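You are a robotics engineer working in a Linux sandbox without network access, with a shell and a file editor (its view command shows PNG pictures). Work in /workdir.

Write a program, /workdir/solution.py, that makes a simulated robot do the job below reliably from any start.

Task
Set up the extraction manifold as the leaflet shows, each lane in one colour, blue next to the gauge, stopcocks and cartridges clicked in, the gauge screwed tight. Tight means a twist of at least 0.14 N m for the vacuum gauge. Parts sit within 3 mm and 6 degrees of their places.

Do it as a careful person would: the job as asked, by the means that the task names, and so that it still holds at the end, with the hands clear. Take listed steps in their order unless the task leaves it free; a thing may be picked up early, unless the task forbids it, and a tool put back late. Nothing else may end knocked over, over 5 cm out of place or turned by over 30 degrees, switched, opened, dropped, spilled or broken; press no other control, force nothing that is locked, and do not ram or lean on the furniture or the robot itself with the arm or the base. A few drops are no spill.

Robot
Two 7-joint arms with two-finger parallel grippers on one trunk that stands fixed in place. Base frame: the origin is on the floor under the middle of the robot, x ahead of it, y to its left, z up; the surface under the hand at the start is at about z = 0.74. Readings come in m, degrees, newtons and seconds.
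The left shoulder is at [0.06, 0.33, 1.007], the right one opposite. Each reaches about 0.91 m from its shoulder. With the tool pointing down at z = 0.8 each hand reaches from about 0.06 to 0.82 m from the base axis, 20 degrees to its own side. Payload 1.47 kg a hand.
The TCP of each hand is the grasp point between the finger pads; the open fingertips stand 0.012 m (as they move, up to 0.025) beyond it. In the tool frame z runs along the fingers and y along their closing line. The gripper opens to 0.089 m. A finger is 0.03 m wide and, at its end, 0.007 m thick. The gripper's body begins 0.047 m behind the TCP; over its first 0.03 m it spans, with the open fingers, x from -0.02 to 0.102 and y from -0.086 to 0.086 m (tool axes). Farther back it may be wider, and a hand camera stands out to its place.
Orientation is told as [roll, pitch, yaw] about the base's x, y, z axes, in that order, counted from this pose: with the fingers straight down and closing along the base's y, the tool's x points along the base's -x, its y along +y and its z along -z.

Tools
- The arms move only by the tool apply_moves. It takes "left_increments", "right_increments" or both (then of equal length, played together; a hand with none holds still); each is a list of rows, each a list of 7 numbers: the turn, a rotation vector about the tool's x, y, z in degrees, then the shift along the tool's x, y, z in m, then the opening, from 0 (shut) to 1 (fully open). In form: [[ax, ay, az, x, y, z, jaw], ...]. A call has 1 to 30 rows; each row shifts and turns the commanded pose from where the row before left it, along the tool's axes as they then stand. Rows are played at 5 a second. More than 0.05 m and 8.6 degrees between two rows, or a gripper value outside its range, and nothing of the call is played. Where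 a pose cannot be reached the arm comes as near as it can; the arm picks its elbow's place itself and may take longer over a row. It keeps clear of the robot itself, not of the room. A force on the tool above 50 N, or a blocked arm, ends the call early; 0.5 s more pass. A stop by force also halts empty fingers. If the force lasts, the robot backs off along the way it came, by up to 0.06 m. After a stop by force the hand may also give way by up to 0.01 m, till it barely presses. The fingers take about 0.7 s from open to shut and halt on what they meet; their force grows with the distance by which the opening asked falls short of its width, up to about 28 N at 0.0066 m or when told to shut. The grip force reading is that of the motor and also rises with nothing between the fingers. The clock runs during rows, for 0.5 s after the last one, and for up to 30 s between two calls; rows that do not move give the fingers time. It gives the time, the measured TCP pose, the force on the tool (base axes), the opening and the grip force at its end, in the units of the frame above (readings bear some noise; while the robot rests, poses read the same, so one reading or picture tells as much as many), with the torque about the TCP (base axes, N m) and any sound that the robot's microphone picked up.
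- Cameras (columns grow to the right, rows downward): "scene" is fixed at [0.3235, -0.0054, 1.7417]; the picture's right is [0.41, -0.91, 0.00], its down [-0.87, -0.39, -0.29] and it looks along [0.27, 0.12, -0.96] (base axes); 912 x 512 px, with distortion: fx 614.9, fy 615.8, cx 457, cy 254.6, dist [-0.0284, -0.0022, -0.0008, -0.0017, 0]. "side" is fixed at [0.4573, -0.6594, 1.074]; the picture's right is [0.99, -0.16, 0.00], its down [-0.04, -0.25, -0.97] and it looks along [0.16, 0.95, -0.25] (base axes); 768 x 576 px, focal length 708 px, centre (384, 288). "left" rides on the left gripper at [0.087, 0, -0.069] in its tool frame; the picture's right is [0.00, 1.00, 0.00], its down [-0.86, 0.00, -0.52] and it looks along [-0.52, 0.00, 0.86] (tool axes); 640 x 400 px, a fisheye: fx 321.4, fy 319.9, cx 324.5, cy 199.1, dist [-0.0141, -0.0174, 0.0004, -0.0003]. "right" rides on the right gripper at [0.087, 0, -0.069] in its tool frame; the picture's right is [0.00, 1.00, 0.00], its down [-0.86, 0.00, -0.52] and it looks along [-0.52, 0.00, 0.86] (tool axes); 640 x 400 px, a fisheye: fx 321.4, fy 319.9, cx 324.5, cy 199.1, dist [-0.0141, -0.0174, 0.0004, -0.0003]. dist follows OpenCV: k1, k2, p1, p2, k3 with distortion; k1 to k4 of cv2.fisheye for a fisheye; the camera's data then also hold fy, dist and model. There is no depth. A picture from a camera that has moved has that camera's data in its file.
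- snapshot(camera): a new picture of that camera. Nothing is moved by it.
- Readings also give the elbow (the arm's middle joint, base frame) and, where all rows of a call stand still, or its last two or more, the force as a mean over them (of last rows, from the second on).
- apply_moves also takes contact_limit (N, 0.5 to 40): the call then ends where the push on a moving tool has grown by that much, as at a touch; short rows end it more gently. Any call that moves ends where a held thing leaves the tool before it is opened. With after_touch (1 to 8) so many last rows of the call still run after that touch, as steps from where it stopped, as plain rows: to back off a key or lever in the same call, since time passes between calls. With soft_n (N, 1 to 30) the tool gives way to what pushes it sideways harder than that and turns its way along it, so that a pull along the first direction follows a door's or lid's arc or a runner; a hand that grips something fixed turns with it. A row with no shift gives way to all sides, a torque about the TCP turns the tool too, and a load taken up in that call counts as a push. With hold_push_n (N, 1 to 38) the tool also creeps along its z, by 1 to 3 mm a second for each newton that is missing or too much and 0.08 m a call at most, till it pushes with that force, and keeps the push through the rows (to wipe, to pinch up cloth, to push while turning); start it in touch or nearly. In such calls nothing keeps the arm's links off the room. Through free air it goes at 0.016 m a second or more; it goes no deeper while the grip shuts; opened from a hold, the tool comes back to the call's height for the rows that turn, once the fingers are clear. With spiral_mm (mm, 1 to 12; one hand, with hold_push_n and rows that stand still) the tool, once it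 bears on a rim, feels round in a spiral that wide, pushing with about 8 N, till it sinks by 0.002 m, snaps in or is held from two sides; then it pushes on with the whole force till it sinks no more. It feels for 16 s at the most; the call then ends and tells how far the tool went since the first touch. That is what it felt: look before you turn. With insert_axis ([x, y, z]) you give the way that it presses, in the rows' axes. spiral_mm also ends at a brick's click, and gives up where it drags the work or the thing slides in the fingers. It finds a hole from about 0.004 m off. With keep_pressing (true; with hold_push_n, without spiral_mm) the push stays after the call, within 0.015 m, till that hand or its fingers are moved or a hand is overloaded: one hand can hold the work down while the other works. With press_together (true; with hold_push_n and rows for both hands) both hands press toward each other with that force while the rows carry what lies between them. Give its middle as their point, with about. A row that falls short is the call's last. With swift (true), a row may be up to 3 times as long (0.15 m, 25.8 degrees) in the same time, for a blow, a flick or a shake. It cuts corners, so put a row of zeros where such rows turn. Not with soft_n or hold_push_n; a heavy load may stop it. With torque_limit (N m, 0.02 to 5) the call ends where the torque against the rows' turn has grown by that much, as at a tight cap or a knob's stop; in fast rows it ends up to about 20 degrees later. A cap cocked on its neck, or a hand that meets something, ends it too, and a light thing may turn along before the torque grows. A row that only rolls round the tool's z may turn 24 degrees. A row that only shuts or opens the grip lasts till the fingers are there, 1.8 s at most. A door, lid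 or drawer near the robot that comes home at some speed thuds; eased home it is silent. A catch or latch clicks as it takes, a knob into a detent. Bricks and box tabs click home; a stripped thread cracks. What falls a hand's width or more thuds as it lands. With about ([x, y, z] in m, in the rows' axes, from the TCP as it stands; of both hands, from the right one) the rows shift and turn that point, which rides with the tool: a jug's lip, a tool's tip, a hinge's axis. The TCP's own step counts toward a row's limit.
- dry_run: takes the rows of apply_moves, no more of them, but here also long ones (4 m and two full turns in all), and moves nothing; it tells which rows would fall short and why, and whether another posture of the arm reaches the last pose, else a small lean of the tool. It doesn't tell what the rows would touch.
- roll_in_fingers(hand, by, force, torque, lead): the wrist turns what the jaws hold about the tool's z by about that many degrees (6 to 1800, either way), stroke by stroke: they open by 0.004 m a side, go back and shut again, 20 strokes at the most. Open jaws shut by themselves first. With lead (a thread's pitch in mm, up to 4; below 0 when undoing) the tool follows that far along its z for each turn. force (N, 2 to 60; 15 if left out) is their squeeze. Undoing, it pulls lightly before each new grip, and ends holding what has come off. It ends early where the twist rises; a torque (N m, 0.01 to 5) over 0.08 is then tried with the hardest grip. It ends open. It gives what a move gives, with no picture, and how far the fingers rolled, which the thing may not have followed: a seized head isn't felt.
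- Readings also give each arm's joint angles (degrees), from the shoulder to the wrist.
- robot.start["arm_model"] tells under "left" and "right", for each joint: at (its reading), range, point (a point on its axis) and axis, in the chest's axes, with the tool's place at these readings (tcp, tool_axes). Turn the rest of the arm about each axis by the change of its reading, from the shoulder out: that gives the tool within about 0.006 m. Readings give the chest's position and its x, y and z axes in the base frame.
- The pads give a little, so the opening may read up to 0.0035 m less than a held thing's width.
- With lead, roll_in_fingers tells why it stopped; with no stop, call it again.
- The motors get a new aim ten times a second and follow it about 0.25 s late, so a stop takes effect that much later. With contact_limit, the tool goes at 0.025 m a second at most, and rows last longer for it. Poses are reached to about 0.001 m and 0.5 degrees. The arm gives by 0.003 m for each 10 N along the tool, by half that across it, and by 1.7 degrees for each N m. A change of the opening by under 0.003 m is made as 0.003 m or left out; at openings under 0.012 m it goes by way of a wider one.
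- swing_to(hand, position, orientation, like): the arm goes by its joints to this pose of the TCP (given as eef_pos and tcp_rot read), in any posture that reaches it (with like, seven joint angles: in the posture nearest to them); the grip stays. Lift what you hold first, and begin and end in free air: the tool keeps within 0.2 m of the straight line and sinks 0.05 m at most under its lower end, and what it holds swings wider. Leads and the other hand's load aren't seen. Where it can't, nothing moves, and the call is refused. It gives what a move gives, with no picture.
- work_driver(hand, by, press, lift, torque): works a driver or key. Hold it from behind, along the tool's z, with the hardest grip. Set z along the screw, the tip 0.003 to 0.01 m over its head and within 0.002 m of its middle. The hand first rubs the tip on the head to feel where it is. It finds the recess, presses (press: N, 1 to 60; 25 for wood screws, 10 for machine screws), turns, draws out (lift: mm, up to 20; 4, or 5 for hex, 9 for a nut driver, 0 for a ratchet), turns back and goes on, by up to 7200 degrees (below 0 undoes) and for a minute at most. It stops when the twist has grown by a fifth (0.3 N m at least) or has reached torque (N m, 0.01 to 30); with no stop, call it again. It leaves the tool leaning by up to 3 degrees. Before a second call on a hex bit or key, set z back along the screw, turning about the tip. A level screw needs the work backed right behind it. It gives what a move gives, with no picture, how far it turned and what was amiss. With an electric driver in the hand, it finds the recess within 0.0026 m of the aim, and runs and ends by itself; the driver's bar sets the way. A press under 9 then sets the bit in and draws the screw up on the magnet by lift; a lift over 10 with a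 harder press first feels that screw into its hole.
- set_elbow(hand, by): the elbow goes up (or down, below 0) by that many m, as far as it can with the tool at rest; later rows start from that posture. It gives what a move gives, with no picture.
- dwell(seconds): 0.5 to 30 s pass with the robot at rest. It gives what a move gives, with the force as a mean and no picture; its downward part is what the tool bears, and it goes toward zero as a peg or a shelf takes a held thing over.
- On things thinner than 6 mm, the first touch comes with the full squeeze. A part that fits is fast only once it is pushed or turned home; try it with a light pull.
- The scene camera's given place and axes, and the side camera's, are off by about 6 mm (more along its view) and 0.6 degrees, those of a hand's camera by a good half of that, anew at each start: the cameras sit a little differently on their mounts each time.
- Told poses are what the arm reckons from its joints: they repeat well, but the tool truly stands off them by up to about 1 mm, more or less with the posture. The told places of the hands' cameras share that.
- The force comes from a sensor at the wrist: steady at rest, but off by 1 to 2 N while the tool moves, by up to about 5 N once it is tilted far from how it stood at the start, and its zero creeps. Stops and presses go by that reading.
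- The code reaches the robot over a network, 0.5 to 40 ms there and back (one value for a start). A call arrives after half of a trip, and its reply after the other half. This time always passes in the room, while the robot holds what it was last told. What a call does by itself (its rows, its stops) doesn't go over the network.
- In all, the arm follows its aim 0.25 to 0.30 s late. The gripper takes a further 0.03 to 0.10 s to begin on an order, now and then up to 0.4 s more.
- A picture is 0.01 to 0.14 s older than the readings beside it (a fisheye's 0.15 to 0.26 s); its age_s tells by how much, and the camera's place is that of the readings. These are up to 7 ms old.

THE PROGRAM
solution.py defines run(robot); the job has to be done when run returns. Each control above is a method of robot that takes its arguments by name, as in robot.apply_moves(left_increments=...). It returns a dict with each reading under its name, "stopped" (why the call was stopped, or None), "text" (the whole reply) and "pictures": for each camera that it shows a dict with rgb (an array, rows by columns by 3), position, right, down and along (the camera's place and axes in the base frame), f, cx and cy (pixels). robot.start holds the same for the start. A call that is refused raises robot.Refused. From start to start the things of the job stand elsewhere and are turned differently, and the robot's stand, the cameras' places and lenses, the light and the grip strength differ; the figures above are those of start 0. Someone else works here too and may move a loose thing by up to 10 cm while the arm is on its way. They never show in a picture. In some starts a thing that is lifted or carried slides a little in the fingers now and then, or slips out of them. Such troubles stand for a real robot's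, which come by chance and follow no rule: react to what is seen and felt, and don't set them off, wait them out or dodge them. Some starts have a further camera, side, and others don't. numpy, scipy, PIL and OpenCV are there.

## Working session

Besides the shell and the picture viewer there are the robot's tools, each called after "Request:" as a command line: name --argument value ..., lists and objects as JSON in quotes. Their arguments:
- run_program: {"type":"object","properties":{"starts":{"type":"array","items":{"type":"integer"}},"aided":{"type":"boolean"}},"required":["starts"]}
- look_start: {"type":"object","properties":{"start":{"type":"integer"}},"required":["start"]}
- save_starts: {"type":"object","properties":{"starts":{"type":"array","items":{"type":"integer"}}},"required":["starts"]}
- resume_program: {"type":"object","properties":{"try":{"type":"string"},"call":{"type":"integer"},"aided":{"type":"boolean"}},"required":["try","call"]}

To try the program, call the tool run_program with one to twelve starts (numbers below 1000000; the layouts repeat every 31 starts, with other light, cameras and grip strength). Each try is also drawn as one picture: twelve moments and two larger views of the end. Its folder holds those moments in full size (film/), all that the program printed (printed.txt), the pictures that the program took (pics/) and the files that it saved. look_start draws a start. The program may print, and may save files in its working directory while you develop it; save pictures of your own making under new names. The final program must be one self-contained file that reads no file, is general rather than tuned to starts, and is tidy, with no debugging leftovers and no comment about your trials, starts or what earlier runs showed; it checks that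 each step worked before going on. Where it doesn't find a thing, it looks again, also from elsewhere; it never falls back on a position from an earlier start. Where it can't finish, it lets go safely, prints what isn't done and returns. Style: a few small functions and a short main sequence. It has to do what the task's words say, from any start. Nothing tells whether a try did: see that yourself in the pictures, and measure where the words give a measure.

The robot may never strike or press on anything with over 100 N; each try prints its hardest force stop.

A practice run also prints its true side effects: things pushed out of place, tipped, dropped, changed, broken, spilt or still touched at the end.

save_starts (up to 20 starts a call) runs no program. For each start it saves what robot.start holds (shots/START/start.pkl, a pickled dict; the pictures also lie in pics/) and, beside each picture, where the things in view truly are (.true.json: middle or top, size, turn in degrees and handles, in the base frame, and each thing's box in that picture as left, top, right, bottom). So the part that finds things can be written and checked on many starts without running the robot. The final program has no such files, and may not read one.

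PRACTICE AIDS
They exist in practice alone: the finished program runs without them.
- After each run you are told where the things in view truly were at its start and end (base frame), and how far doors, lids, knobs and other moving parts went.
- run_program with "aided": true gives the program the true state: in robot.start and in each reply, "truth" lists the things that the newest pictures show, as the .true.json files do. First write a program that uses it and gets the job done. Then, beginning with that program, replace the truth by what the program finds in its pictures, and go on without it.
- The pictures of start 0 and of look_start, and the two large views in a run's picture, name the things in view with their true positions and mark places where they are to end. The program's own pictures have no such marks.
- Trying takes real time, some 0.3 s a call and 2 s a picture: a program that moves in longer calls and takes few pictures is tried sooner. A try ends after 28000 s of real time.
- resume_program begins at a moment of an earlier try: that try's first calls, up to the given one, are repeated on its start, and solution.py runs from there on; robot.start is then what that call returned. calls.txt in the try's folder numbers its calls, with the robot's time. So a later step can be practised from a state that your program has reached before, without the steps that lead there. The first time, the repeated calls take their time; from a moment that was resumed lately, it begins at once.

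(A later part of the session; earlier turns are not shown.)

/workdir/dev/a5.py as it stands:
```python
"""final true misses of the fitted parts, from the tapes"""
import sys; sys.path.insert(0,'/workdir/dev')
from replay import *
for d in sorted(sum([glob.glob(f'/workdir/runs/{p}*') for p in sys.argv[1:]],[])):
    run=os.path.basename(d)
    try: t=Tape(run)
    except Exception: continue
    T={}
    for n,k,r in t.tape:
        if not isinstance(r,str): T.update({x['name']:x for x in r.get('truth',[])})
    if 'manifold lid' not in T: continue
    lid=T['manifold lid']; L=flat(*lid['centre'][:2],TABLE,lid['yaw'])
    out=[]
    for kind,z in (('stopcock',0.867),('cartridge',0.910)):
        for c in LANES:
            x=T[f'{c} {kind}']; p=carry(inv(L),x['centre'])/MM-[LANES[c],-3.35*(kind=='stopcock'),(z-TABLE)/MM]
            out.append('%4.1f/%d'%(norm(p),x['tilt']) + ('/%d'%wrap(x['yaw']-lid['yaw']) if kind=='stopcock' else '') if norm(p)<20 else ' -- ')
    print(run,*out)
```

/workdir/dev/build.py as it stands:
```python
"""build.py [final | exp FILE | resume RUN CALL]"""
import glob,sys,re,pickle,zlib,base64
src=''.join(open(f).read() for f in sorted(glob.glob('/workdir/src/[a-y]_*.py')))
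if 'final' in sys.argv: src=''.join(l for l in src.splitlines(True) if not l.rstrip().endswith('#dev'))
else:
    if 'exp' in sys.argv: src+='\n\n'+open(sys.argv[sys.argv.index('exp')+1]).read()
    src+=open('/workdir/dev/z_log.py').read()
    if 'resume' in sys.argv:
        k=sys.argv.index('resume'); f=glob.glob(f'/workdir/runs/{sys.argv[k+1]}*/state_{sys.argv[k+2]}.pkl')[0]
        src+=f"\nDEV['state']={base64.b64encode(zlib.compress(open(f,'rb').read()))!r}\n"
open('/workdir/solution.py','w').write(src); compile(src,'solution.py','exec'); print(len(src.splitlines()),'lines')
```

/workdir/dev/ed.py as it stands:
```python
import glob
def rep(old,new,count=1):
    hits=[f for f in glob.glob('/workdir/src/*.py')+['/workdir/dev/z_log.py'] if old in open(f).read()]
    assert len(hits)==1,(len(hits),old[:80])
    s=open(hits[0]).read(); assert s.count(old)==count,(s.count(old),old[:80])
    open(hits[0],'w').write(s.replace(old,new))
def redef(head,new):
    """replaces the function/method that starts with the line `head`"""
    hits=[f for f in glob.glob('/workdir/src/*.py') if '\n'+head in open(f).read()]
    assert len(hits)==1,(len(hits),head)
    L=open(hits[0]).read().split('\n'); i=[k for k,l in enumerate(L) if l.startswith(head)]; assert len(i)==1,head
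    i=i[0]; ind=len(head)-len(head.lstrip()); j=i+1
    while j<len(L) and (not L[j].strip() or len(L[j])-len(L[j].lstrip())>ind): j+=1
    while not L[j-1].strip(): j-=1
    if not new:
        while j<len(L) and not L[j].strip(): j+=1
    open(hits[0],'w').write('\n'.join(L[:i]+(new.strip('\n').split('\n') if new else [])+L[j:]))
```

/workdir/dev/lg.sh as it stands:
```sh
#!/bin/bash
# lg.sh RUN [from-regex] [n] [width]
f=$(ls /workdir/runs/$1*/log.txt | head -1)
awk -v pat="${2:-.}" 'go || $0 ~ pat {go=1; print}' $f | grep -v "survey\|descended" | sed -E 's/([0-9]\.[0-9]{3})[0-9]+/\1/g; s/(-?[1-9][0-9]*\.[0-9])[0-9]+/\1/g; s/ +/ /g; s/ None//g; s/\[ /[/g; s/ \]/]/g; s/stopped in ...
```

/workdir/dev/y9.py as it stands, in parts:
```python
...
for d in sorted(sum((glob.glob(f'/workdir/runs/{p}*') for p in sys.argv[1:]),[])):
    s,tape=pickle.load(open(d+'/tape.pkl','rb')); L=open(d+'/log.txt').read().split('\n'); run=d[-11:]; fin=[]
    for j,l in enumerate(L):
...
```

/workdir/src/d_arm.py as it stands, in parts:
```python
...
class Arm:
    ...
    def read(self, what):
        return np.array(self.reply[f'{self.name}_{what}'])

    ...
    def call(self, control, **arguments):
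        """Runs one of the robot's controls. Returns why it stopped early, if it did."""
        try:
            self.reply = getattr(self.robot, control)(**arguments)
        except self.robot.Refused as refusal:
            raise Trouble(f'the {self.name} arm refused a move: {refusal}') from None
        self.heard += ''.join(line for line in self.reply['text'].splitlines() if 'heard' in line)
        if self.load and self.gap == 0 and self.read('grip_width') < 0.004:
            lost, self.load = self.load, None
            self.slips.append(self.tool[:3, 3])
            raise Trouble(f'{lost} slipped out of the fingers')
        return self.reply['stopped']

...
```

```bash
cd /workdir/dev && python3 - <<'E'
from ed import *
rep("""        if self.load and self.gap == 0 and self.read('grip_width') < 0.004:
""","""        if self.load and self.gap == 0 and (self.read('grip_width') < 0.004 or 'left the tool' in str(self.reply['stopped'])):
""")
E
cd /workdir && python3 dev/build.py
```

```text
1652 lines
```

Request:
run_program --starts '[81,82,85,86,87,91,92,93]' --aided true

```text
start 81: the program ran to its end; ended at 950 s after 530 calls; force stops 0; side effects: none; picture: runs/030_start81/film.png
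truly, at the start (base frame, m): manifold tank middle [0.713, 0.206, 0.795], turned -102.0 degrees; tube rack middle [0.482, 0.233, 0.778], turned 87.0 degrees; manifold lid middle [0.696, 0.46, 0.768], turned -50.0 degrees; red collection tube middle [0.653, -0.109, 0.78], turned 92.0 degrees; yellow collection tube middle [0.561, -0.112, 0.78], turned 92.0 degrees; green collection tube middle [0.699, -0.107, 0.78], turned 92.0 degrees; blue collection tube middle [0.607, -0.111, 0.78], turned 92.0 degrees; red stopcock middle [0.611, -0.143, 0.745], turned 53.0 degrees; red cartridge middle [0.606, -0.071, 0.781], turned 92.0 degrees; yellow stopcock middle [0.793, 0.031, 0.745], turned 113.0 degrees; yellow cartridge middle [0.665, -0.157, 0.748], turned -36.0 degrees; green stopcock middle [0.646, -0.029, 0.77], turned -88.0 degrees; green cartridge middle [0.56, -0.072, 0.781], turned 92.0 degrees; blue stopcock middle [0.554, -0.033, 0.77], turned -88.0 degrees; blue cartridge middle [0.822, -0.041, 0.748], turned 55.0 degrees; vacuum gauge middle [0.51, -0.074, 0.78], turned -88.0 degrees
truly, at the end (base frame, m): manifold tank middle [0.414, 0.078, 0.795], turned -102.0 degrees; tube rack middle [0.418, 0.099, 0.788], turned -102.0 degrees; manifold lid middle [0.419, 0.1, 0.848], turned -102.0 degrees; red collection tube middle [0.433, 0.171, 0.788], turned -129.0 degrees; yellow collection tube middle [0.425, 0.133, 0.788], turned 65.0 degrees; green collection tube middle [0.411, 0.064, 0.788], turned 67.0 degrees; blue collection tube middle [0.403, 0.028, 0.788], turned 80.0 degrees; red stopcock middle [0.43, 0.172, 0.867], turned -103.0 degrees; red cartridge middle [0.434, 0.172, 0.91], turned 84.0 degrees; yellow stopcock middle [0.423, 0.135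, 0.867], turned -101.0 degrees; yellow cartridge middle [0.426, 0.134, 0.91], turned 166.0 degrees; green stopcock middle [0.408, 0.066, 0.867], turned -100.0 degrees; green cartridge middle [0.412, 0.066, 0.91], turned 40.0 degrees; blue stopcock middle [0.401, 0.029, 0.867], turned -100.0 degrees; blue cartridge middle [0.404, 0.029, 0.91], turned -169.0 degrees; vacuum gauge middle [0.39, -0.033, 0.858], turned -46.0 degrees
The manifold is set up.

start 82: the program ran to its end; ended at 741 s after 425 calls; force stops 0; side effects: none; picture: runs/030_start82/film.png
truly, at the start (base frame, m): manifold tank middle [0.414, 0.076, 0.795], turned 72.0 degrees; tube rack middle [0.736, 0.253, 0.778], turned 70.0 degrees; manifold lid middle [0.519, 0.356, 0.768], turned 91.0 degrees; red collection tube middle [0.696, -0.035, 0.78], turned 97.0 degrees; yellow collection tube middle [0.605, -0.046, 0.78], turned 97.0 degrees; green collection tube middle [0.742, -0.029, 0.78], turned 97.0 degrees; blue collection tube middle [0.651, -0.041, 0.78], turned 97.0 degrees; red stopcock middle [0.637, 0.038, 0.77], turned -83.0 degrees; red cartridge middle [0.739, -0.234, 0.748], turned -152.0 degrees; yellow stopcock middle [0.728, 0.05, 0.77], turned -83.0 degrees; yellow cartridge middle [0.739, -0.107, 0.748], turned -173.0 degrees; green stopcock middle [0.683, 0.044, 0.77], turned -83.0 degrees; green cartridge middle [0.534, -0.127, 0.748], turned -136.0 degrees; blue stopcock middle [0.591, 0.033, 0.77], turned -83.0 degrees; blue cartridge middle [0.665, -0.166, 0.748], turned 179.0 degrees; vacuum gauge middle [0.55, -0.013, 0.78], turned -83.0 degrees
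truly, at the end (base frame, m): manifold tank middle [0.414, 0.076, 0.795], turned 72.0 degrees; tube rack middle [0.408, 0.052, 0.788], turned 72.0 degrees; manifold lid middle [0.407, 0.054, 0.848], turned 72.0 degrees; red collection tube middle [0.385, -0.017, 0.788], turned -27.0 degrees; yellow collection tube middle [0.396, 0.018, 0.788], turned 49.0 degrees; green collection tube middle [0.419, 0.086, 0.788], turned 4.0 degrees; blue collection tube middle [0.43, 0.121, 0.788], turned 49.0 degrees; red stopcock middle [0.388, -0.016, 0.867], turned 69.0 degrees; red cartridge middle [0.385, -0.015, 0.91], turned -45.0 degrees; yellow stopcock middle [0.4, 0.02, 0.867], turned 73.0 degrees; yellow cartridge middle [0.396, 0.021, 0.91], turned -32.0 degrees; green stopcock middle [0.422, 0.086, 0.867], turned 70.0 degrees; green cartridge middle [0.418, 0.088, 0.91], turned -28.0 degrees; blue stopcock middle [0.434, 0.122, 0.867], turned 69.0 degrees; blue cartridge middle [0.43, 0.124, 0.91], turned -175.0 degrees; vacuum gauge middle [0.449, 0.183, 0.858], turned -94.0 degrees
The manifold is set up.

start 85: the program ran to its end; ended at 1101 s after 641 calls; force stops 0; side effects: none; picture: runs/030_start85/film.png
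truly, at the start (base frame, m): manifold tank middle [0.705, 0.155, 0.795], turned 88.0 degrees; tube rack middle [0.484, 0.101, 0.778], turned -119.0 degrees; manifold lid middle [0.514, 0.34, 0.768], turned 50.0 degrees; red collection tube middle [0.627, -0.186, 0.78], turned 70.0 degrees; yellow collection tube middle [0.541, -0.155, 0.78], turned 70.0 degrees; green collection tube middle [0.671, -0.202, 0.78], turned 70.0 degrees; blue collection tube middle [0.584, -0.171, 0.78], turned 70.0 degrees; red stopcock middle [0.647, -0.067, 0.748], turned -121.0 degrees; red cartridge middle [0.598, -0.133, 0.781], turned 70.0 degrees; yellow stopcock middle [0.727, -0.136, 0.75], turned -11.0 degrees; yellow cartridge middle [0.641, -0.148, 0.781], turned 70.0 degrees; green stopcock middle [0.679, -0.081, 0.745], turned -126.0 degrees; green cartridge middle [0.554, -0.117, 0.781], turned 70.0 degrees; blue stopcock middle [0.617, 0.003, 0.745], turned -177.0 degrees; blue cartridge middle [0.834, -0.146, 0.748], turned -81.0 degrees; vacuum gauge middle [0.507, -0.1, 0.78], turned -110.0 degrees
truly, at the end (base frame, m): manifold tank middle [0.41, 0.038, 0.795], turned 89.0 degrees; tube rack middle [0.408, 0.013, 0.788], turned 89.0 degrees; manifold lid middle [0.409, 0.014, 0.848], turned 89.0 degrees; red collection tube middle [0.407, -0.059, 0.788], turned -35.0 degrees; yellow collection tube middle [0.408, -0.022, 0.788], turned 70.0 degrees; green collection tube middle [0.408, 0.048, 0.788], turned 9.0 degrees; blue collection tube middle [0.41, 0.086, 0.788], turned 69.0 degrees; red stopcock middle [0.412, -0.059, 0.867], turned 89.0 degrees; red cartridge middle [0.409, -0.058, 0.91], turned 53.0 degrees; yellow stopcock middle [0.413, -0.021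, 0.867], turned 89.0 degrees; yellow cartridge middle [0.409, -0.021, 0.91], turned 113.0 degrees; green stopcock middle [0.414, 0.049, 0.867], turned 87.0 degrees; green cartridge middle [0.41, 0.05, 0.91], turned 53.0 degrees; blue stopcock middle [0.414, 0.087, 0.867], turned 88.0 degrees; blue cartridge middle [0.41, 0.087, 0.91], turned 152.0 degrees; vacuum gauge middle [0.411, 0.151, 0.858], turned -56.0 degrees
Trouble: the rack has slid in the fingers.
Trouble: the fingers met something on their way to the green stopcock.
Trouble: the blue stopcock slipped out of the fingers.
Trouble: the handle of the red stopcock could not be turned.
The manifold is set up.

start 86: the program ran to its end; ended at 916 s after 520 calls; force stops 0; side effects: none; picture: runs/030_start86/film.png
truly, at the start (base frame, m): manifold tank middle [0.665, 0.16, 0.795], turned 90.0 degrees; tube rack middle [0.471, 0.148, 0.778], turned 152.0 degrees; manifold lid middle [0.556, 0.376, 0.768], turned 86.0 degrees; red collection tube middle [0.688, -0.135, 0.78], turned 90.0 degrees; yellow collection tube middle [0.596, -0.135, 0.78], turned 90.0 degrees; green collection tube middle [0.734, -0.135, 0.78], turned 90.0 degrees; blue collection tube middle [0.642, -0.135, 0.78], turned 90.0 degrees; red stopcock middle [0.684, -0.028, 0.75], turned 62.0 degrees; red cartridge middle [0.642, -0.095, 0.781], turned 90.0 degrees; yellow stopcock middle [0.78, -0.084, 0.745], turned 162.0 degrees; yellow cartridge middle [0.688, -0.095, 0.781], turned 90.0 degrees; green stopcock middle [0.684, -0.055, 0.77], turned -90.0 degrees; green cartridge middle [0.596, -0.095, 0.781], turned 90.0 degrees; blue stopcock middle [0.605, 0.006, 0.745], turned 11.0 degrees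; blue cartridge middle [0.763, -0.237, 0.748], turned 85.0 degrees; vacuum gauge middle [0.546, -0.095, 0.78], turned -90.0 degrees
truly, at the end (base frame, m): manifold tank middle [0.404, 0.042, 0.795], turned 91.0 degrees; tube rack middle [0.406, 0.02, 0.788], turned 91.0 degrees; manifold lid middle [0.404, 0.019, 0.848], turned 91.0 degrees; red collection tube middle [0.408, -0.052, 0.788], turned 71.0 degrees; yellow collection tube middle [0.406, -0.015, 0.788], turned 88.0 degrees; green collection tube middle [0.405, 0.056, 0.788], turned 40.0 degrees; blue collection tube middle [0.404, 0.094, 0.788], turned 75.0 degrees; red stopcock middle [0.409, -0.054, 0.867], turned 90.0 degrees; red cartridge middle [0.406, -0.054, 0.91], turned 97.0 degrees; yellow stopcock middle [0.409, -0.016, 0.867], turned 89.0 degrees; yellow cartridge middle [0.405, -0.015, 0.91], turned 111.0 degrees; green stopcock middle [0.407, 0.054, 0.867], turned 90.0 degrees; green cartridge middle [0.403, 0.054, 0.91], turned 77.0 degrees; blue stopcock middle [0.406, 0.092, 0.867], turned 91.0 degrees; blue cartridge middle [0.402, 0.092, 0.91], turned 157.0 degrees; vacuum gauge middle [0.402, 0.155, 0.858], turned -111.0 degrees
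The manifold is set up.

start 87: the program ran to its end; ended at 839 s after 482 calls; force stops 0; side effects: none; picture: runs/030_start87/film.png
truly, at the start (base frame, m): manifold tank middle [0.67, 0.113, 0.795], turned -66.0 degrees; tube rack middle [0.428, 0.143, 0.778], turned -52.0 degrees; manifold lid middle [0.671, 0.381, 0.768], turned 57.0 degrees; red collection tube middle [0.688, -0.135, 0.78], turned 90.0 degrees; yellow collection tube middle [0.596, -0.135, 0.78], turned 90.0 degrees; green collection tube middle [0.734, -0.135, 0.78], turned 90.0 degrees; blue collection tube middle [0.642, -0.135, 0.78], turned 90.0 degrees; red stopcock middle [0.617, -0.196, 0.745], turned 72.0 degrees; red cartridge middle [0.558, -0.22, 0.748], turned 59.0 degrees; yellow stopcock middle [0.73, -0.055, 0.77], turned -90.0 degrees; yellow cartridge middle [0.688, -0.095, 0.781], turned 90.0 degrees; green stopcock middle [0.684, -0.055, 0.77], turned -90.0 degrees; green cartridge middle [0.596, -0.095, 0.781], turned 90.0 degrees; blue stopcock middle [0.592, -0.055, 0.77], turned -90.0 degrees; blue cartridge middle [0.881, -0.137, 0.748], turned -114.0 degrees; vacuum gauge middle [0.546, -0.095, 0.78], turned -90.0 degrees
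truly, at the end (base frame, m): manifold tank middle [0.444, 0.053, 0.795], turned -66.0 degrees; tube rack middle [0.436, 0.076, 0.788], turned -66.0 degrees; manifold lid middle [0.436, 0.074, 0.848], turned -67.0 degrees; red collection tube middle [0.406, 0.144, 0.788], turned -95.0 degrees; yellow collection tube middle [0.421, 0.108, 0.788], turned 99.0 degrees; green collection tube middle [0.45, 0.044, 0.788], turned 22.0 degrees; blue collection tube middle [0.465, 0.01, 0.788], turned 130.0 degrees; red stopcock middle [0.403, 0.14, 0.867], turned -69.0 degrees; red cartridge middle [0.407, 0.141, 0.91], turned -170.0 degrees; yellow stopcock middle [0.418, 0.105, 0.867], turned -66.0 degrees; yellow cartridge middle [0.422, 0.107, 0.91], turned 133.0 degrees; green stopcock middle [0.446, 0.041, 0.867], turned -67.0 degrees; green cartridge middle [0.45, 0.043, 0.91], turned 33.0 degrees; blue stopcock middle [0.461, 0.006, 0.867], turned -64.0 degrees; blue cartridge middle [0.465, 0.007, 0.91], turned 180.0 degrees; vacuum gauge middle [0.489, -0.05, 0.858], turned -87.0 degrees
The manifold is set up.

start 91: the program ran to its end; ended at 832 s after 449 calls; force stops 0; side effects: none; picture: runs/030_start91/film.png
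truly, at the start (base frame, m): manifold tank middle [0.698, 0.026, 0.795], turned 104.0 degrees; tube rack middle [0.513, 0.064, 0.778], turned -105.0 degrees; manifold lid middle [0.543, 0.283, 0.768], turned -149.0 degrees; red collection tube middle [0.688, -0.235, 0.78], turned 90.0 degrees; yellow collection tube middle [0.596, -0.235, 0.78], turned 90.0 degrees; green collection tube middle [0.734, -0.235, 0.78], turned 90.0 degrees; blue collection tube middle [0.642, -0.235, 0.78], turned 90.0 degrees; red stopcock middle [0.638, -0.155, 0.77], turned -90.0 degrees; red cartridge middle [0.642, -0.195, 0.781], turned 90.0 degrees; yellow stopcock middle [0.73, -0.155, 0.77], turned -90.0 degrees; yellow cartridge middle [0.662, -0.269, 0.748], turned -173.0 degrees; green stopcock middle [0.684, -0.155, 0.77], turned -90.0 degrees; green cartridge middle [0.53, -0.319, 0.748], turned -52.0 degrees; blue stopcock middle [0.592, -0.155, 0.77], turned -90.0 degrees; blue cartridge middle [0.68, -0.332, 0.748], turned -178.0 degrees; vacuum gauge middle [0.546, -0.195, 0.78], turned -90.0 degrees
truly, at the end (base frame, m): manifold tank middle [0.357, 0.026, 0.795], turned 103.0 degrees; tube rack middle [0.361, 0.004, 0.788], turned 103.0 degrees; manifold lid middle [0.362, 0.005, 0.848], turned 103.0 degrees; red collection tube middle [0.377, -0.067, 0.788], turned -151.0 degrees; yellow collection tube middle [0.368, -0.03, 0.788], turned 44.0 degrees; green collection tube middle [0.352, 0.038, 0.788], turned 59.0 degrees; blue collection tube middle [0.343, 0.075, 0.788], turned 88.0 degrees; red stopcock middle [0.382, -0.066, 0.867], turned 103.0 degrees; red cartridge middle [0.379, -0.066, 0.91], turned 60.0 degrees; yellow stopcock middle [0.374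, -0.029, 0.867], turned 104.0 degrees; yellow cartridge middle [0.37, -0.03, 0.91], turned -38.0 degrees; green stopcock middle [0.358, 0.04, 0.867], turned 103.0 degrees; green cartridge middle [0.354, 0.039, 0.91], turned -25.0 degrees; blue stopcock middle [0.349, 0.077, 0.867], turned 103.0 degrees; blue cartridge middle [0.346, 0.076, 0.91], turned -22.0 degrees; vacuum gauge middle [0.331, 0.136, 0.858], turned -69.0 degrees
The manifold is set up.

start 92: the program ran to its end; ended at 862 s after 501 calls; force stops 0; side effects: none; picture: runs/030_start92/film.png
truly, at the start (base frame, m): manifold tank middle [0.712, 0.183, 0.795], turned -103.0 degrees; tube rack middle [0.53, 0.21, 0.778], turned 151.0 degrees; manifold lid middle [0.514, 0.419, 0.768], turned 179.0 degrees; red collection tube middle [0.633, -0.087, 0.78], turned 103.0 degrees; yellow collection tube middle [0.543, -0.108, 0.78], turned 103.0 degrees; green collection tube middle [0.678, -0.077, 0.78], turned 103.0 degrees; blue collection tube middle [0.588, -0.097, 0.78], turned 103.0 degrees; red stopcock middle [0.566, -0.02, 0.77], turned -77.0 degrees; red cartridge middle [0.579, -0.059, 0.781], turned 103.0 degrees; yellow stopcock middle [0.782, 0.003, 0.745], turned 32.0 degrees; yellow cartridge middle [0.624, -0.048, 0.781], turned 103.0 degrees; green stopcock middle [0.601, 0.022, 0.745], turned 84.0 degrees; green cartridge middle [0.707, -0.196, 0.748], turned 2.0 degrees; blue stopcock middle [0.521, -0.031, 0.77], turned -77.0 degrees; blue cartridge middle [0.812, -0.188, 0.748], turned 45.0 degrees; vacuum gauge middle [0.485, -0.08, 0.78], turned -77.0 degrees
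truly, at the end (base frame, m): manifold tank middle [0.403, 0.08, 0.795], turned -102.0 degrees; tube rack middle [0.406, 0.102, 0.788], turned -101.0 degrees; manifold lid middle [0.408, 0.102, 0.848], turned -102.0 degrees; red collection tube middle [0.421, 0.174, 0.788], turned -103.0 degrees; yellow collection tube middle [0.413, 0.136, 0.788], turned 75.0 degrees; green collection tube middle [0.4, 0.067, 0.788], turned 91.0 degrees; blue collection tube middle [0.391, 0.03, 0.788], turned 76.0 degrees; red stopcock middle [0.419, 0.175, 0.867], turned -102.0 degrees; red cartridge middle [0.423, 0.174, 0.91], turned 88.0 degrees; yellow stopcock middle [0.411, 0.137, 0.867], turned -102.0 degrees; yellow cartridge middle [0.415, 0.137, 0.91], turned 102.0 degrees; green stopcock middle [0.397, 0.069, 0.867], turned -101.0 degrees; green cartridge middle [0.401, 0.068, 0.91], turned -20.0 degrees; blue stopcock middle [0.389, 0.032, 0.867], turned -102.0 degrees; blue cartridge middle [0.393, 0.031, 0.91], turned -27.0 degrees; vacuum gauge middle [0.38, -0.031, 0.858], turned -66.0 degrees
The manifold is set up.

start 93: the program ran to its end; ended at 850 s after 472 calls; force stops 0; side effects: none; picture: runs/030_start93/film.png
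truly, at the start (base frame, m): manifold tank middle [0.683, 0.221, 0.795], turned -73.0 degrees; tube rack middle [0.44, 0.191, 0.778], turned 114.0 degrees; manifold lid middle [0.688, 0.467, 0.768], turned 28.0 degrees; red collection tube middle [0.685, -0.082, 0.78], turned 90.0 degrees; yellow collection tube middle [0.593, -0.083, 0.78], turned 90.0 degrees; green collection tube middle [0.731, -0.082, 0.78], turned 90.0 degrees; blue collection tube middle [0.639, -0.083, 0.78], turned 90.0 degrees; red stopcock middle [0.635, -0.003, 0.77], turned -90.0 degrees; red cartridge middle [0.639, -0.043, 0.781], turned 90.0 degrees; yellow stopcock middle [0.727, -0.002, 0.77], turned -90.0 degrees; yellow cartridge middle [0.581, -0.154, 0.748], turned 67.0 degrees; green stopcock middle [0.676, 0.032, 0.745], turned 114.0 degrees; green cartridge middle [0.593, -0.043, 0.781], turned 90.0 degrees; blue stopcock middle [0.553, 0.049, 0.745], turned 129.0 degrees; blue cartridge middle [0.64, -0.158, 0.748], turned -104.0 degrees; vacuum gauge middle [0.543, -0.044, 0.78], turned -90.0 degrees
truly, at the end (base frame, m): manifold tank middle [0.365, -0.011, 0.795], turned -72.0 degrees; tube rack middle [0.356, 0.011, 0.788], turned -72.0 degrees; manifold lid middle [0.358, 0.01, 0.848], turned -72.0 degrees; red collection tube middle [0.333, 0.081, 0.788], turned 80.0 degrees; yellow collection tube middle [0.345, 0.044, 0.788], turned 95.0 degrees; green collection tube middle [0.367, -0.022, 0.788], turned -163.0 degrees; blue collection tube middle [0.379, -0.058, 0.788], turned 126.0 degrees; red stopcock middle [0.332, 0.078, 0.867], turned -69.0 degrees; red cartridge middle [0.336, 0.08, 0.91], turned 67.0 degrees; yellow stopcock middle [0.344,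 0.042, 0.867], turned -68.0 degrees; yellow cartridge middle [0.347, 0.043, 0.91], turned 13.0 degrees; green stopcock middle [0.366, -0.024, 0.867], turned -72.0 degrees; green cartridge middle [0.37, -0.023, 0.911], turned 70.0 degrees; blue stopcock middle [0.378, -0.06, 0.867], turned -70.0 degrees; blue cartridge middle [0.381, -0.059, 0.91], turned -44.0 degrees; vacuum gauge middle [0.401, -0.119, 0.858], turned -93.0 degrees
The manifold is set up.
```

```bash
cd /workdir && python3 dev/a5.py 030 && dev/lg.sh 030_start85 "===== the green stopcock" 130 170
```

```text
030_start81  0.5/0/2  0.6/0/2  0.1/0/1  0.9/0/-1  0.4/0  0.4/0  0.4/0  0.6/1
030_start82  1.3/0/-3  1.0/0/-2  0.7/0/1  0.6/0/-3  0.7/0  0.7/0  0.3/0  0.7/0
030_start85  0.4/0/-1  1.0/0/-2  1.3/0/0  0.9/0/0  0.3/0  1.1/1  0.6/0  1.6/1
030_start86  0.1/0/0  0.3/0/-1  1.0/0/-2  0.4/0/-1  0.7/0  0.4/0  1.1/2  0.7/2
030_start87  0.7/0/3  0.8/0/0  1.2/0/1  1.4/0/-2  0.5/0  1.3/1  0.8/1  0.5/0
030_start91  0.2/0/0  0.6/0/0  1.1/0/1  0.7/0/0  0.4/0  0.2/0  0.9/0  0.6/2
030_start92  0.9/0/0  0.7/0/1  1.0/0/0  1.3/0/0  0.4/0  0.4/0  0.8/1  0.6/1
030_start93  0.8/0/2  0.5/0/0  0.3/0/4  0.5/0/3  0.6/0  1.6/1  0.3/0  0.8/1
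 427 #222 p37 ===== green stopcock
 427 #222 p37 awkward green stopcock 35.8 [err [0.3 -0.7 0.9]]
 431 #225 p38 make room green stopcock 37.1 37.1 13 [err [0.5 -1.1 0.9]]
 447 #228 p39 hover green stopcock 37.1 False ((0.823), ([-0.581, 0.494, 0.]), 80) [err [-0.1 -0.6 0.9]]
 447 #228 p39 plan right 35.4 aside 0.043 [0.6 0.8 -0.] [-0. -0. -1.]
 452 #230 p39 TROUBLE fingers met something on their way to green stopcock
 468 #239 p41 inspect green stopcock 0.437 0.006 0.903 0.010 [0.643 -0.92 0.] [err [-266.6 129.1 122.] yaw -144.1]
 468 #239 p41 awkward green stopcock inf [err [-0.1 3.8 1.5]]
 473 #242 p42 make room green stopcock inf 89.8 (([-0.018, -0.008, 0.]),) 13 [err [3.9 4.7 0.9]]
 491 #244 p42 on tray [0.507 0.067 -0.6] [-0.018 -0.008 0.] [0.04 0.04 0.047]
 492 #245 p42 text: []
 494 #246 p42 text: []
 511 #258 p46 tray drawn [-0.011 -0.007 0.] -0.752
 511 #258 p46 make room green stopcock 33.1 31.8 ('stopcock', 'red') 11 [err [0.4 -1.5 0.9]]
 522 #261 p47 hover red stopcock 0.854 False ((0.792), ([-0.38 , 0.218, 0.]), 80) [err [-0.8 -1. 0.9]]
 522 #261 p47 plan right 0.196 aside 0.032 [0.9 -0.5 -0.] [-0. 0. -1.]
 529 #264 p47 gripped red stopcock 0.020 0.020 0.032
 531 #265 p47 lifted 0.020 [err [-0.7 -0.3 0.1] tilt 89]
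 536 #267 p47 put down [0.459 0.619 0.1] [err [-1.5 -1.7 -0.1] tilt 89]
 543 #272 p48 hover green stopcock 4.0 False ((0.706), ([-0.857, 0.603, 0.]), 80) [err [-0.4 -0.7 0.9]]
 543 #272 p48 plan right 5.3 direct 0.026 [0.8 -0.6 -0.] [-0. 0. -1.]
 551 #275 p48 gripped green stopcock 0.021 0.020 0.026
 553 #276 p48 lifted 0.021 [err [-0.5 -0.9 0.6]]
 557 #279 p49 measure stopcock 4 4 4 [-0.841 -0.288 0.384] [err [-1. -0.7 0.4] yaw 0.2]
 567 #285 p49 lower [0.499 0.354 1.0] TOUCH [0.4 0.9 0.3] [err [-0.4 -0.2 0.2] yaw 12.1 tilt 1]
 575 #292 p50 inspect green stopcock 0.811 0.011 0.796 0.008 [0.852 0.531 0.] [err [-0.1 0. -1.] yaw 12.1]
 575 #292 p50 handle -15.1 332.3 -15.1 [err [0.6 -0.3 -1.] yaw -0.4]
 581 #296 p50 turn 0 -62.3 0.013 [err [0.6 -0.3 -1.] yaw -1.4]
 588 #302 p51 inspect green stopcock 1.2 0.017 1.0 0.011 [0.799 -0.184 0.] [err [1.2 -0.4 -1.] yaw -0.8]
 588 #302 p51 handle 270.0 272.6 -89.9 [err [1.2 -0.3 -1.] yaw 1.9]
 593 #306 p51 turn 0 -2.6 0.013 [err [1.2 -0.3 -1.] yaw 1.9]
 597 #308 p51 press [0.412 0.05 0.89] [-3.3 -3.5 16.3] heard: snap
 602 #313 p52 inspect green stopcock 1.1 0.016 0.976 0.010 [2.0 0.055 0.] [err [2.2 -0.4 0.] yaw 2.2]
 602 #313 p52 FITTED green stopcock [err [2.2 -0.4 0.] yaw 2.2]
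 602 #313 p52 ===== yellow stopcock
 602 #313 p52 awkward yellow stopcock 29.9 [err [3.3 -1.2 -4.1]]
 606 #316 p53 make room yellow stopcock 29.6 12.6 (([-0.007, -0.019, 0.]),) 6 [err [0.4 -0.3 -0.2]]
 614 #318 p53 on tray [0.229 0.267 -0.7] [-0.007 -0.019 0.] [0. -0.04 0.047]
 615 #319 p53 text: []
 617 #320 p53 text: []
 640 #335 p58 tray drawn [-0.009 -0.023 0.] 2.1
 640 #335 p58 make room yellow stopcock 28.9 14.5 (([-0.019, 0.006, 0.]),) 4 [err [-3.3 0.6 -4.1]]
 647 #337 p58 on tray [-0.069 -0.263 -0.6] [-0.019 0.006 0.] [-0.09 -0. 0.047]
 648 #338 p58 text: []
 651 #339 p58 text: []
 673 #354 p63 tray drawn [-0.023 -0.017 0.] 0.301
 676 #357 p64 hover yellow stopcock 6.0 False ((0.708), ([-0.111, -0.212, 0.]), 280) [err [2.9 -0.8 -4.1]]
 676 #357 p64 plan right 1.6 direct 0.032 [0.2 1. -0.] [-0. -0. -1.]
 684 #360 p64 gripped yellow stopcock 0.013 0.020 0.032
 686 #361 p64 lifted 0.013 [err [-1.6 -0.5 -1.]]
 689 #364 p65 measure stopcock 3 3 3 [-0.973 -1.3 0.655] [err [0.6 -0.5 0.7] yaw 0.0]
 697 #370 p65 lower [0.145 0.014 0.491] TOUCH [0. 0.9 0.4] [err [-0.8 -0.7 -0.5] yaw -7.9]
 708 #377 p66 inspect yellow stopcock 1.1 0.016 1.0 0.011 [1.4 -0.381 0.] [err [0.6 -1.1 -1.] yaw -7.9]
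 708 #377 p66 handle 230.0 238.2 -129.6 [err [0.9 -0.7 -1.] yaw 0.3]
 713 #381 p66 turn 0 31.7 0.013 [err [0.9 -0.7 -1.] yaw 0.3]
 719 #387 p67 inspect yellow stopcock 1.3 0.019 1.0 0.011 [0.3 0.377 0.] [err [1.7 -0.6 -1.] yaw 0.0]
 719 #387 p67 handle 270.0 269.3 -89.9 [err [1.7 -0.6 -1.] yaw -0.6]
 724 #391 p67 turn 0 0.644 0.013 [err [0.7 -0.6 -1.] yaw -0.6 tilt 1]
 728 #392 p67 press [0.412 -0.021 0.89] [-4.9 -5.5 18.2] heard: snap
 733 #397 p68 inspect yellow stopcock 1.2 0.017 1.1 0.012 [0.96 1.4 0.] [err [1.7 -0.2 0.] yaw -0.6]
 733 #397 p68 FITTED yellow stopcock [err [1.7 -0.2 0.] yaw -0.6]
 733 #397 p68 ===== blue stopcock
 736 #400 p69 hover blue stopcock 2.8 False ((0.737), ([-0.49 , -0.406, 0.]), 80) [err [0.6 -1.3 0.9]]
 736 #400 p69 plan right 2.2 direct 0.032 [0. -1. -0.] [-0. 0. -1.]
 744 #403 p69 gripped blue stopcock 0.020 0.020 0.032
 746 #404 p69 lifted 0.020 [err [-0.3 -1.1 0.4]]
 747 #405 p69 text: ['heard: thud', 'stopped (right hand): held thing left tool; commanded pose is now measured one']
 747 #405 p69 TROUBLE blue stopcock slipped out of fingers
 764 #415 p71 inspect blue stopcock 0.493 0.007 1.0 0.011 [0.433 -0.854 0.] [err [-123.7 -89.4 122.] yaw 73.1]
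 767 #418 p72 hover blue stopcock 1.3 False ((0.857), ([2.2 , -0.794, 0.]), 80) [err [-0.4 -0.4 0.9]]
 767 #418 p72 plan right 2.0 direct 0.032 [-0.3 1. -0.] [0. -0. -1.]
 774 #421 p72 gripped blue stopcock 0.020 0.020 0.032
 776 #422 p72 lifted 0.020 [err [0. 0.3 -0.3]]
 779 #425 p73 measure stopcock 2 2 2 [-0.849 -1.2 0.407] [err [1. 0.7 0.4] yaw 0.3]
 789 #431 p73 lower [0.611 0.679 0.376] TOUCH [0.1 0.5 0.3] [err [0.5 -0.3 -0.6] yaw 15.4]
 797 #438 p74 inspect blue stopcock 0.776 0.011 0.712 0.008 [-0.093 1.3 0.] [err [-0.2 0.3 -1.] yaw 15.4]
 797 #438 p74 handle -4.8 340.3 -4.8 [err [0.7 0.1 -1.] yaw 0.6]
 803 #442 p74 turn 0 -70.3 0.013 [err [0.7 0.1 -1.] yaw 0.6]
 810 #448 p75 inspect blue stopcock 1.4 0.025 1.1 0.014 [0.948 -0.557 0.] [err [0.8 -0.6 -1.] yaw 1.3]
 810 #448 p75 handle 270.0 85.0 -90.0 [err [-5.9 -0.2 -1.] yaw 176.3]
 814 #451 p76 inspect blue stopcock 0.757 0.010 0.758 0.008 [-1.6 0.042 0.] [err [-4.7 2.8 -1.] yaw 101.2]
 814 #451 p76 handle 9.9 164.2 9.7 [err [-5.2 -3.7 -1.] yaw -104.5]
 817 #454 p77 inspect blue stopcock 0.901 0.012 0.758 0.008 [-0.192 -1.1 0.] [err [-7.6 -2.8 -1.] yaw -159.0]
 817 #454 p77 handle 109.7 309.0 -250.1 [err [-1.8 0.4 -1.] yaw 40.3]
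 824 #457 p78 inspect blue stopcock 1.0 0.015 0.764 0.008 [1.3 0.041 0.] [err [-1.4 -4.6 -1.] yaw -58.9]
 824 #457 p78 handle -150.1 36.3 -150.2 [err [-5. 1.1 -1.] yaw 127.6]
 828 #460 p79 inspect blue stopcock 0.991 0.014 0.979 0.010 [-0.247 1.1 0.] [err [-0.7 1.6 -1.] yaw 41.0]
 828 #460 p79 handle -50.2 269.1 -50.3 [err [0. -0.6 -1.] yaw 0.4]
 836 #464 p79 turn 180 0.865 0.013 [err [0. -0.6 -1.] yaw 0.4 tilt 1]
 839 #465 p79 press [0.412 0.088 0.89] [-3.8 -7.8 17.] heard: snap
 847 #470 p80 inspect blue stopcock 1.2 0.021 1.1 0.015 [1.7 -0.868 0.] [err [1.8 -0.4 0.] yaw 0.4]
 847 #470 p80 FITTED blue stopcock [err [1.8 -0.4 0.] yaw 0.4]
 847 #470 p80 ===== red stopcock
 849 #473 p81 hover red stopcock 1.4 False ((0.781), ([2.2, -1.1, 0.]), 80) [err [-0.3 -1. 0.9]]
 849 #473 p81 plan right 3.7 direct 0.032 [1. -0. -0.] [-0. 0. -1.]
 856 #476 p81 gripped red stopcock 0.021 0.020 0.032
 858 #477 p81 lifted 0.021 [err [0.6 -1.1 0.3]]
 864 #480 p82 measure stopcock 1 1 1 [-0.356 1.5 -0.] [err [1.4 0.3 -0.] yaw 0.0]
 870 #485 p82 lower [-0.383 0.33 5.2] TOUCH [-0.1 0.7 -0.8] [err [0.3 -0.7 0.3] yaw 7.0 tilt 1]
 872 #486 p82 lower [-0.083 0.53 1.5] TOUCH [0. 0.5 1.] [err [0.6 -1.5 0.6] yaw 7.1]
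 879 #493 p83 inspect red stopcock 1.0 0.014 0.923 0.010 [-0.477 -0.245 0.] [err [0.2 -1.3 -1.] yaw 7.1]
 879 #493 p83 handle 115.0 109.2 -259.9 [err [0.1 -1. -1.] yaw 1.3]
 888 #497 p83 turn 180 160.7 0.013 [err [0.1 -1. -1.] yaw 2.3 tilt 1]
 900 #503 p84 inspect red stopcock 1.0 0.015 0.990 0.011 [0.147 0.944 0.] [err [0.8 -0. -1.] yaw 3.0]
 900 #503 p84 handle 270.0 100.0 -60.0 [err [-5.9 -0.5 -1.] yaw -166.9]
 904 #506 p85 inspect red stopcock 0.964 0.013 0.885 0.009 [-1.3 0.089 0.] [err [-6. 2.7 -1.] yaw 133.0]
 904 #506 p85 handle 39.9 198.1 39.9 [err [-2.9 -3.1 -1.] yaw -68.8]
 910 #509 p86 inspect red stopcock 1.1 0.015 0.919 0.010 [0.466 -1.4 0.] [err [-5.6 -3.8 -1.] yaw -127.0]
 910 #509 p86 handle 139.9 313.6 -204.8 [err [-1. 1. -1.] yaw 46.7]
 913 #512 p87 inspect red stopcock 1.0 0.015 0.981 0.010 [0.836 0.467 0.] [err [0.6 -1.8 -1.] yaw -11.8]
 913 #512 p87 handle -104.8 27.1 -134.6 [err [-4.1 2.2 -1.] yaw 120.2]
 917 #515 p88 inspect red stopcock 1.1 0.016 0.975 0.010 [-0.436 0.96 0.] [err [-1.1 2.8 -1.] yaw 58.4]
 917 #515 p88 handle -34.6 121.5 -34.5 [err [-5.9 -1.6 -1.] yaw -145.4]
 917 #515 p88 TROUBLE handle of red stopcock could not be turned
 930 #524 p90 inspect red stopcock 1.0 0.015 0.911 0.010 [-0.262 -0.368 0.] [err [-7.9 1.3 -1.] yaw 158.5]
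 933 #528 p91 inspect red stopcock 1.0 0.014 0.890 0.009 [0.711 -0.601 0.] [err [-7.2 0.7 -1.] yaw 158.5]
 933 #528 p91 handle 65.4 248.1 65.3 [err [-1.1 -2. -1.] yaw -18.8]
 940 #531 p92 inspect red stopcock 1.1 0.016 0.992 0.011 [0.934 -0.722 0.] [err [-4.1 -4.7 -1.] yaw -101.6]
 940 #531 p92 handle 165.3 12.3 -194.3 [err [-3.9 1.8 -1.] yaw 105.4]
 944 #534 p93 inspect red stopcock 1.0 0.015 1.0 0.011 [1.0 1.3 0.] [err [1.2 -0.4 -1.] yaw -1.3]
 944 #534 p93 handle -94.3 267.0 -64.5 [err [1.2 -0.3 -1.] yaw 0.1]
 952 #538 p93 turn 180 2.9 0.013 [err [1.2 -0.3 -1.] yaw 0.1 tilt 1]
 956 #540 p93 press [0.411 -0.058 0.89] [-5. -5.6 19.8] heard: snap
 964 #545 p94 inspect red stopcock 0.934 0.013 1.0 0.012 [1.3 0.535 0.] [err [1.6 0.4 0.] yaw 0.0]
 964 #545 p94 FITTED red stopcock [err [1.6 0.4 0.] yaw 0.0]
 964 #545 p94 ===== blue cartridge
 968 #548 p95 hover blue cartridge 4.4 False ((0.819), ([3.4, -3.0, 0.]),) [err [0.7 -0.3 0.5] tilt 88]
 968 #548 p95 plan right 4.1 direct 0.031 [0.9 -0. 0.3] [0.3 -0. -0.9]
 974 #551 p95 gripped blue cartridge 0.014 0.019 0.031
 976 #552 p95 lifted 0.014 [err [0.1 -0.6 -0.3] tilt 88]
```

View /workdir/runs/030_start85/film.png

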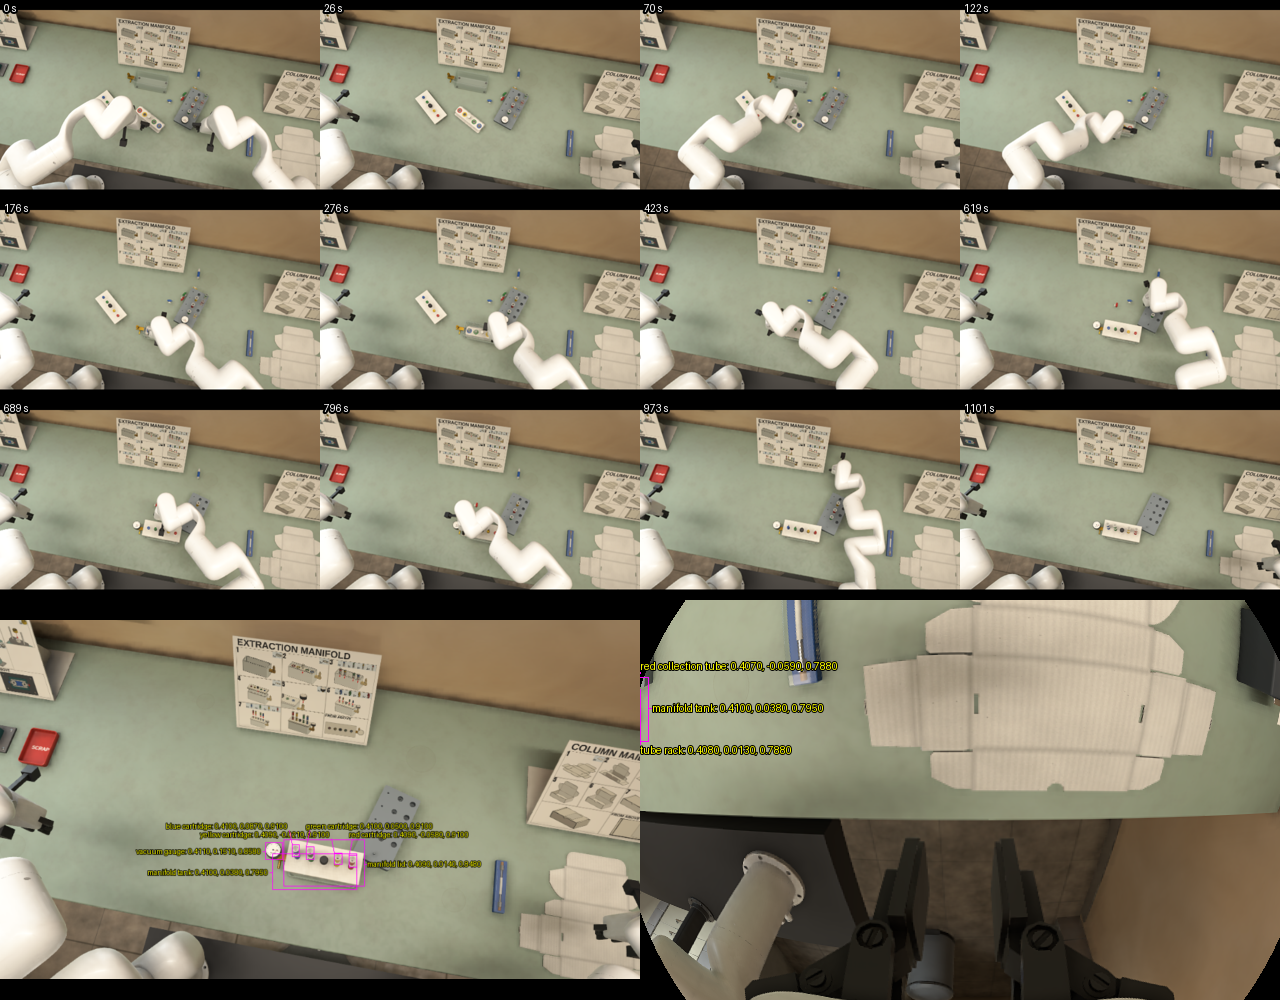

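```bash
cd /workdir/dev && grep -l "find_handle" *.py; ls -la *.pkl; for f in $(grep -l "find_handle" *.py | tail -2); do echo == $f; cat $f; done; grep -c "handle " ../runs/0[23]*/log.txt | tr '\n' ' ' | sed 's/..\/runs\///g; s/\/log.txt//g'
```

```text
u13.py
v5.py
v8.py
y10.py
-rw-r--r-- 1 agent agent 219776542 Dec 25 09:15 calhover.pkl
-rw-r--r-- 1 agent agent   8286736 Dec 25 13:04 hard.pkl
-rw-r--r-- 1 agent agent  54594980 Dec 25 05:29 intray.pkl
-rw-r--r-- 1 agent agent  13840102 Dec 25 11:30 lying.pkl
-rw-r--r-- 1 agent agent 128327633 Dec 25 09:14 measures.pkl
-rw-r--r-- 1 agent agent      1094 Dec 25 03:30 mounts008.pkl
-rw-r--r-- 1 agent agent      4382 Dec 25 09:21 mounts2.pkl
-rw-r--r-- 1 agent agent  31530031 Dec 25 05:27 onlid.pkl
-rw-r--r-- 1 agent agent 107959568 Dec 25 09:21 onlid2.pkl
== v8.py
from replay import *
def old(view, stopcock, floor):
    return max((80,180,280),key=lambda tw: match(view, replace(stopcock, twist=tw).solids, stopcock.pose, 1.2 * MM, 0.3 * MM, floor).weight)
out=[]; import collections; C=collections.Counter(); ims=[]; lab=[]
for d in sorted(glob.glob('/workdir/runs/0*')):
    run=os.path.basename(d)
    if not os.path.exists(d+'/tape.pkl'): continue
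    start,tape=pickle.load(open(d+'/tape.pkl','rb'))
    prev=None
    for i,(name,k,r) in enumerate(tape):
        if isinstance(r,str): continue
        if name!='snapshot': prev=r; continue
        cam=k['camera']
        if cam=='scene' or prev is None: continue
        a=Arm(type('R',(),{'start':start}),cam); a.reply=prev; camera=a.tool@CAMERA
        now={x['name']:x for x in r.get('truth',[])}
        for c in LANES:
            s=now.get(f'{c} stopcock')
            if s and s['tilt']>80 and s['centre'][2]<0.752 and C[run,c]<5:
                p=np.array(s['centre']); v=View(r['pictures'][cam],camera); dist=norm(p-v.eye); px=v.pixels(p)
                if 0.12<dist<0.22 and 200<px[0]<440 and 30<px[1]<235:
                    sp=[q for q in v.spots(c,TRAY_TOP+0.01) if apart(v.onto(q,p[2]),p)<0.012]
                    if not sp: continue
                    part=find_part(v,c,sp[0],[],0.7*MM); C[run,c]+=1
                    if part.kind!='stopcock': print('not',run,i,c,part); continue
                    o,n=old(v,part,TABLE),find_handle(v,part,floor=TABLE); out.append(o==n)
                    if o!=n or len(out)%6==0: ims.append(crop(v,p,half=30,scale=4)); lab.append(f'{o}/{n}'); ims.append(crop(v,p,[moved(part.pose@turn('z',n),HANDLE[1:])],half=30,scale=4)); lab.append('')
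print(len(out),sum(out)); mont(ims[:32],8,'/workdir/view/a.png',0.8,lab[:32])
== y10.py
from y6 import *
if not os.path.exists('/workdir/dev/mounts2.pkl'): pickle.dump(calib(),open('/workdir/dev/mounts2.pkl','wb'))
M=pickle.load(open('/workdir/dev/mounts2.pkl','rb'))
L=[]
for o in pickle.load(open('/workdir/dev/onlid2.pkl','rb')):
    c=o['colour']; tr=o['truth']; lid=tr['manifold lid']; t=tr[c+' stopcock']
    f=wrap(t['yaw']-90-bearing(o['tool'][:3,0]))
    if abs(f)>40 or (c+' cartridge' in tr and tr[c+' cartridge']['centre'][2]>0.89): continue
    v=View(o['pic'],o['tool']@M[o['run'],o['hand']]); VIEWS.clear()
    B=flat(*lid['centre'][:2],TABLE,lid['yaw']); under=moved(inv(seat('stopcock',c))@seat('lid'),port(c)); sc=Thing('stopcock',c,B@seat('stopcock',c))
    sc.pose=match(v,shaded(sc.solids+under),sc.pose,0.012,0.6*MM).pose
    v.picture={k:x for k,x in v.picture.items() if k!='rgb'}; v.layers={}
    L.append((o['run'],o['final'],c,v,sc,under,f,wrap(t['yaw']-90-lid['yaw'])))
def report(name,fn):
    e=[]
    for run,fin,c,v,sc,u,f,tw in L: e.append(wrap(fn(v,sc,u)-tw)); v.layers={}
    e=np.array(e); runs=np.array([l[0] for l in L]); F=np.array([l[6] for l in L]); col=np.array([l[2] for l in L])
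    print(name,len(e),'mean %.2f sd %.2f max %.1f'%(e.mean(),e.std(),np.abs(e).max()),'slope %.3f'%np.polyfit(F,e,1)[0],'runs',np.round([e[runs==r].mean() for r in sorted(set(runs))],1),'col',np.round([e[col==c].mean() for c in LANES],1),flush=True)
    return e
if __name__=='__main__':
    e=report('now',find_handle)
    ims=[crop(L[k][3].__class__.__new__(View) if 0 else L[k][3],L[k][4].at(9),(),36,5) if 0 else None for k in range(0)]
    ims=[]
    for k in np.r_[np.argsort(e)[:6],np.argsort(e)[-2:]]:
        v=L[k][3]; c=np.int32(v.pixels(L[k][4].at(9))); im=np.uint8(np.clip(v.rgb[c[1]-36:c[1]+36,c[0]-32:c[0]+32,::-1],0,255)); im=cv2.resize(im,None,fx=5,fy=5,interpolation=cv2.INTER_CUBIC)
        cv2.putText(im,'%s %.1f f%.0f'%(L[k][0][-2:],e[k],L[k][6]),(5,20),0,0.6,(0,0,0),2); ims.append(im)
    cv2.imwrite('/workdir/view/a.png',np.vstack([np.hstack(ims[:4]),np.hstack(ims[4:])]))
020_start21:0 021_start35:7 021_start44:6 021_start47:5 021_start52:8 022_start34:7 022_start38:8 022_start40:6 022_start41:7 023_start57:6 023_start58:6 023_start59:5 023_start72:9 024_start72:0 025_start72:0 026_start103:0 026_start64:7 026_start67:0 026_start68:7 026_start70:6 026_start84:9 027_start62:0 027_start73:0 027_start74:0 028_start62:7 028_start73:0 028_start74:8 029_start76:0 029_start77:14 029_start79:0 029_start80:10 030_start81:6 030_start82:4 030_start85:20 030_start86:8 030_start87:7 030_start91:4 030_start92:6 030_start93:6 
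```

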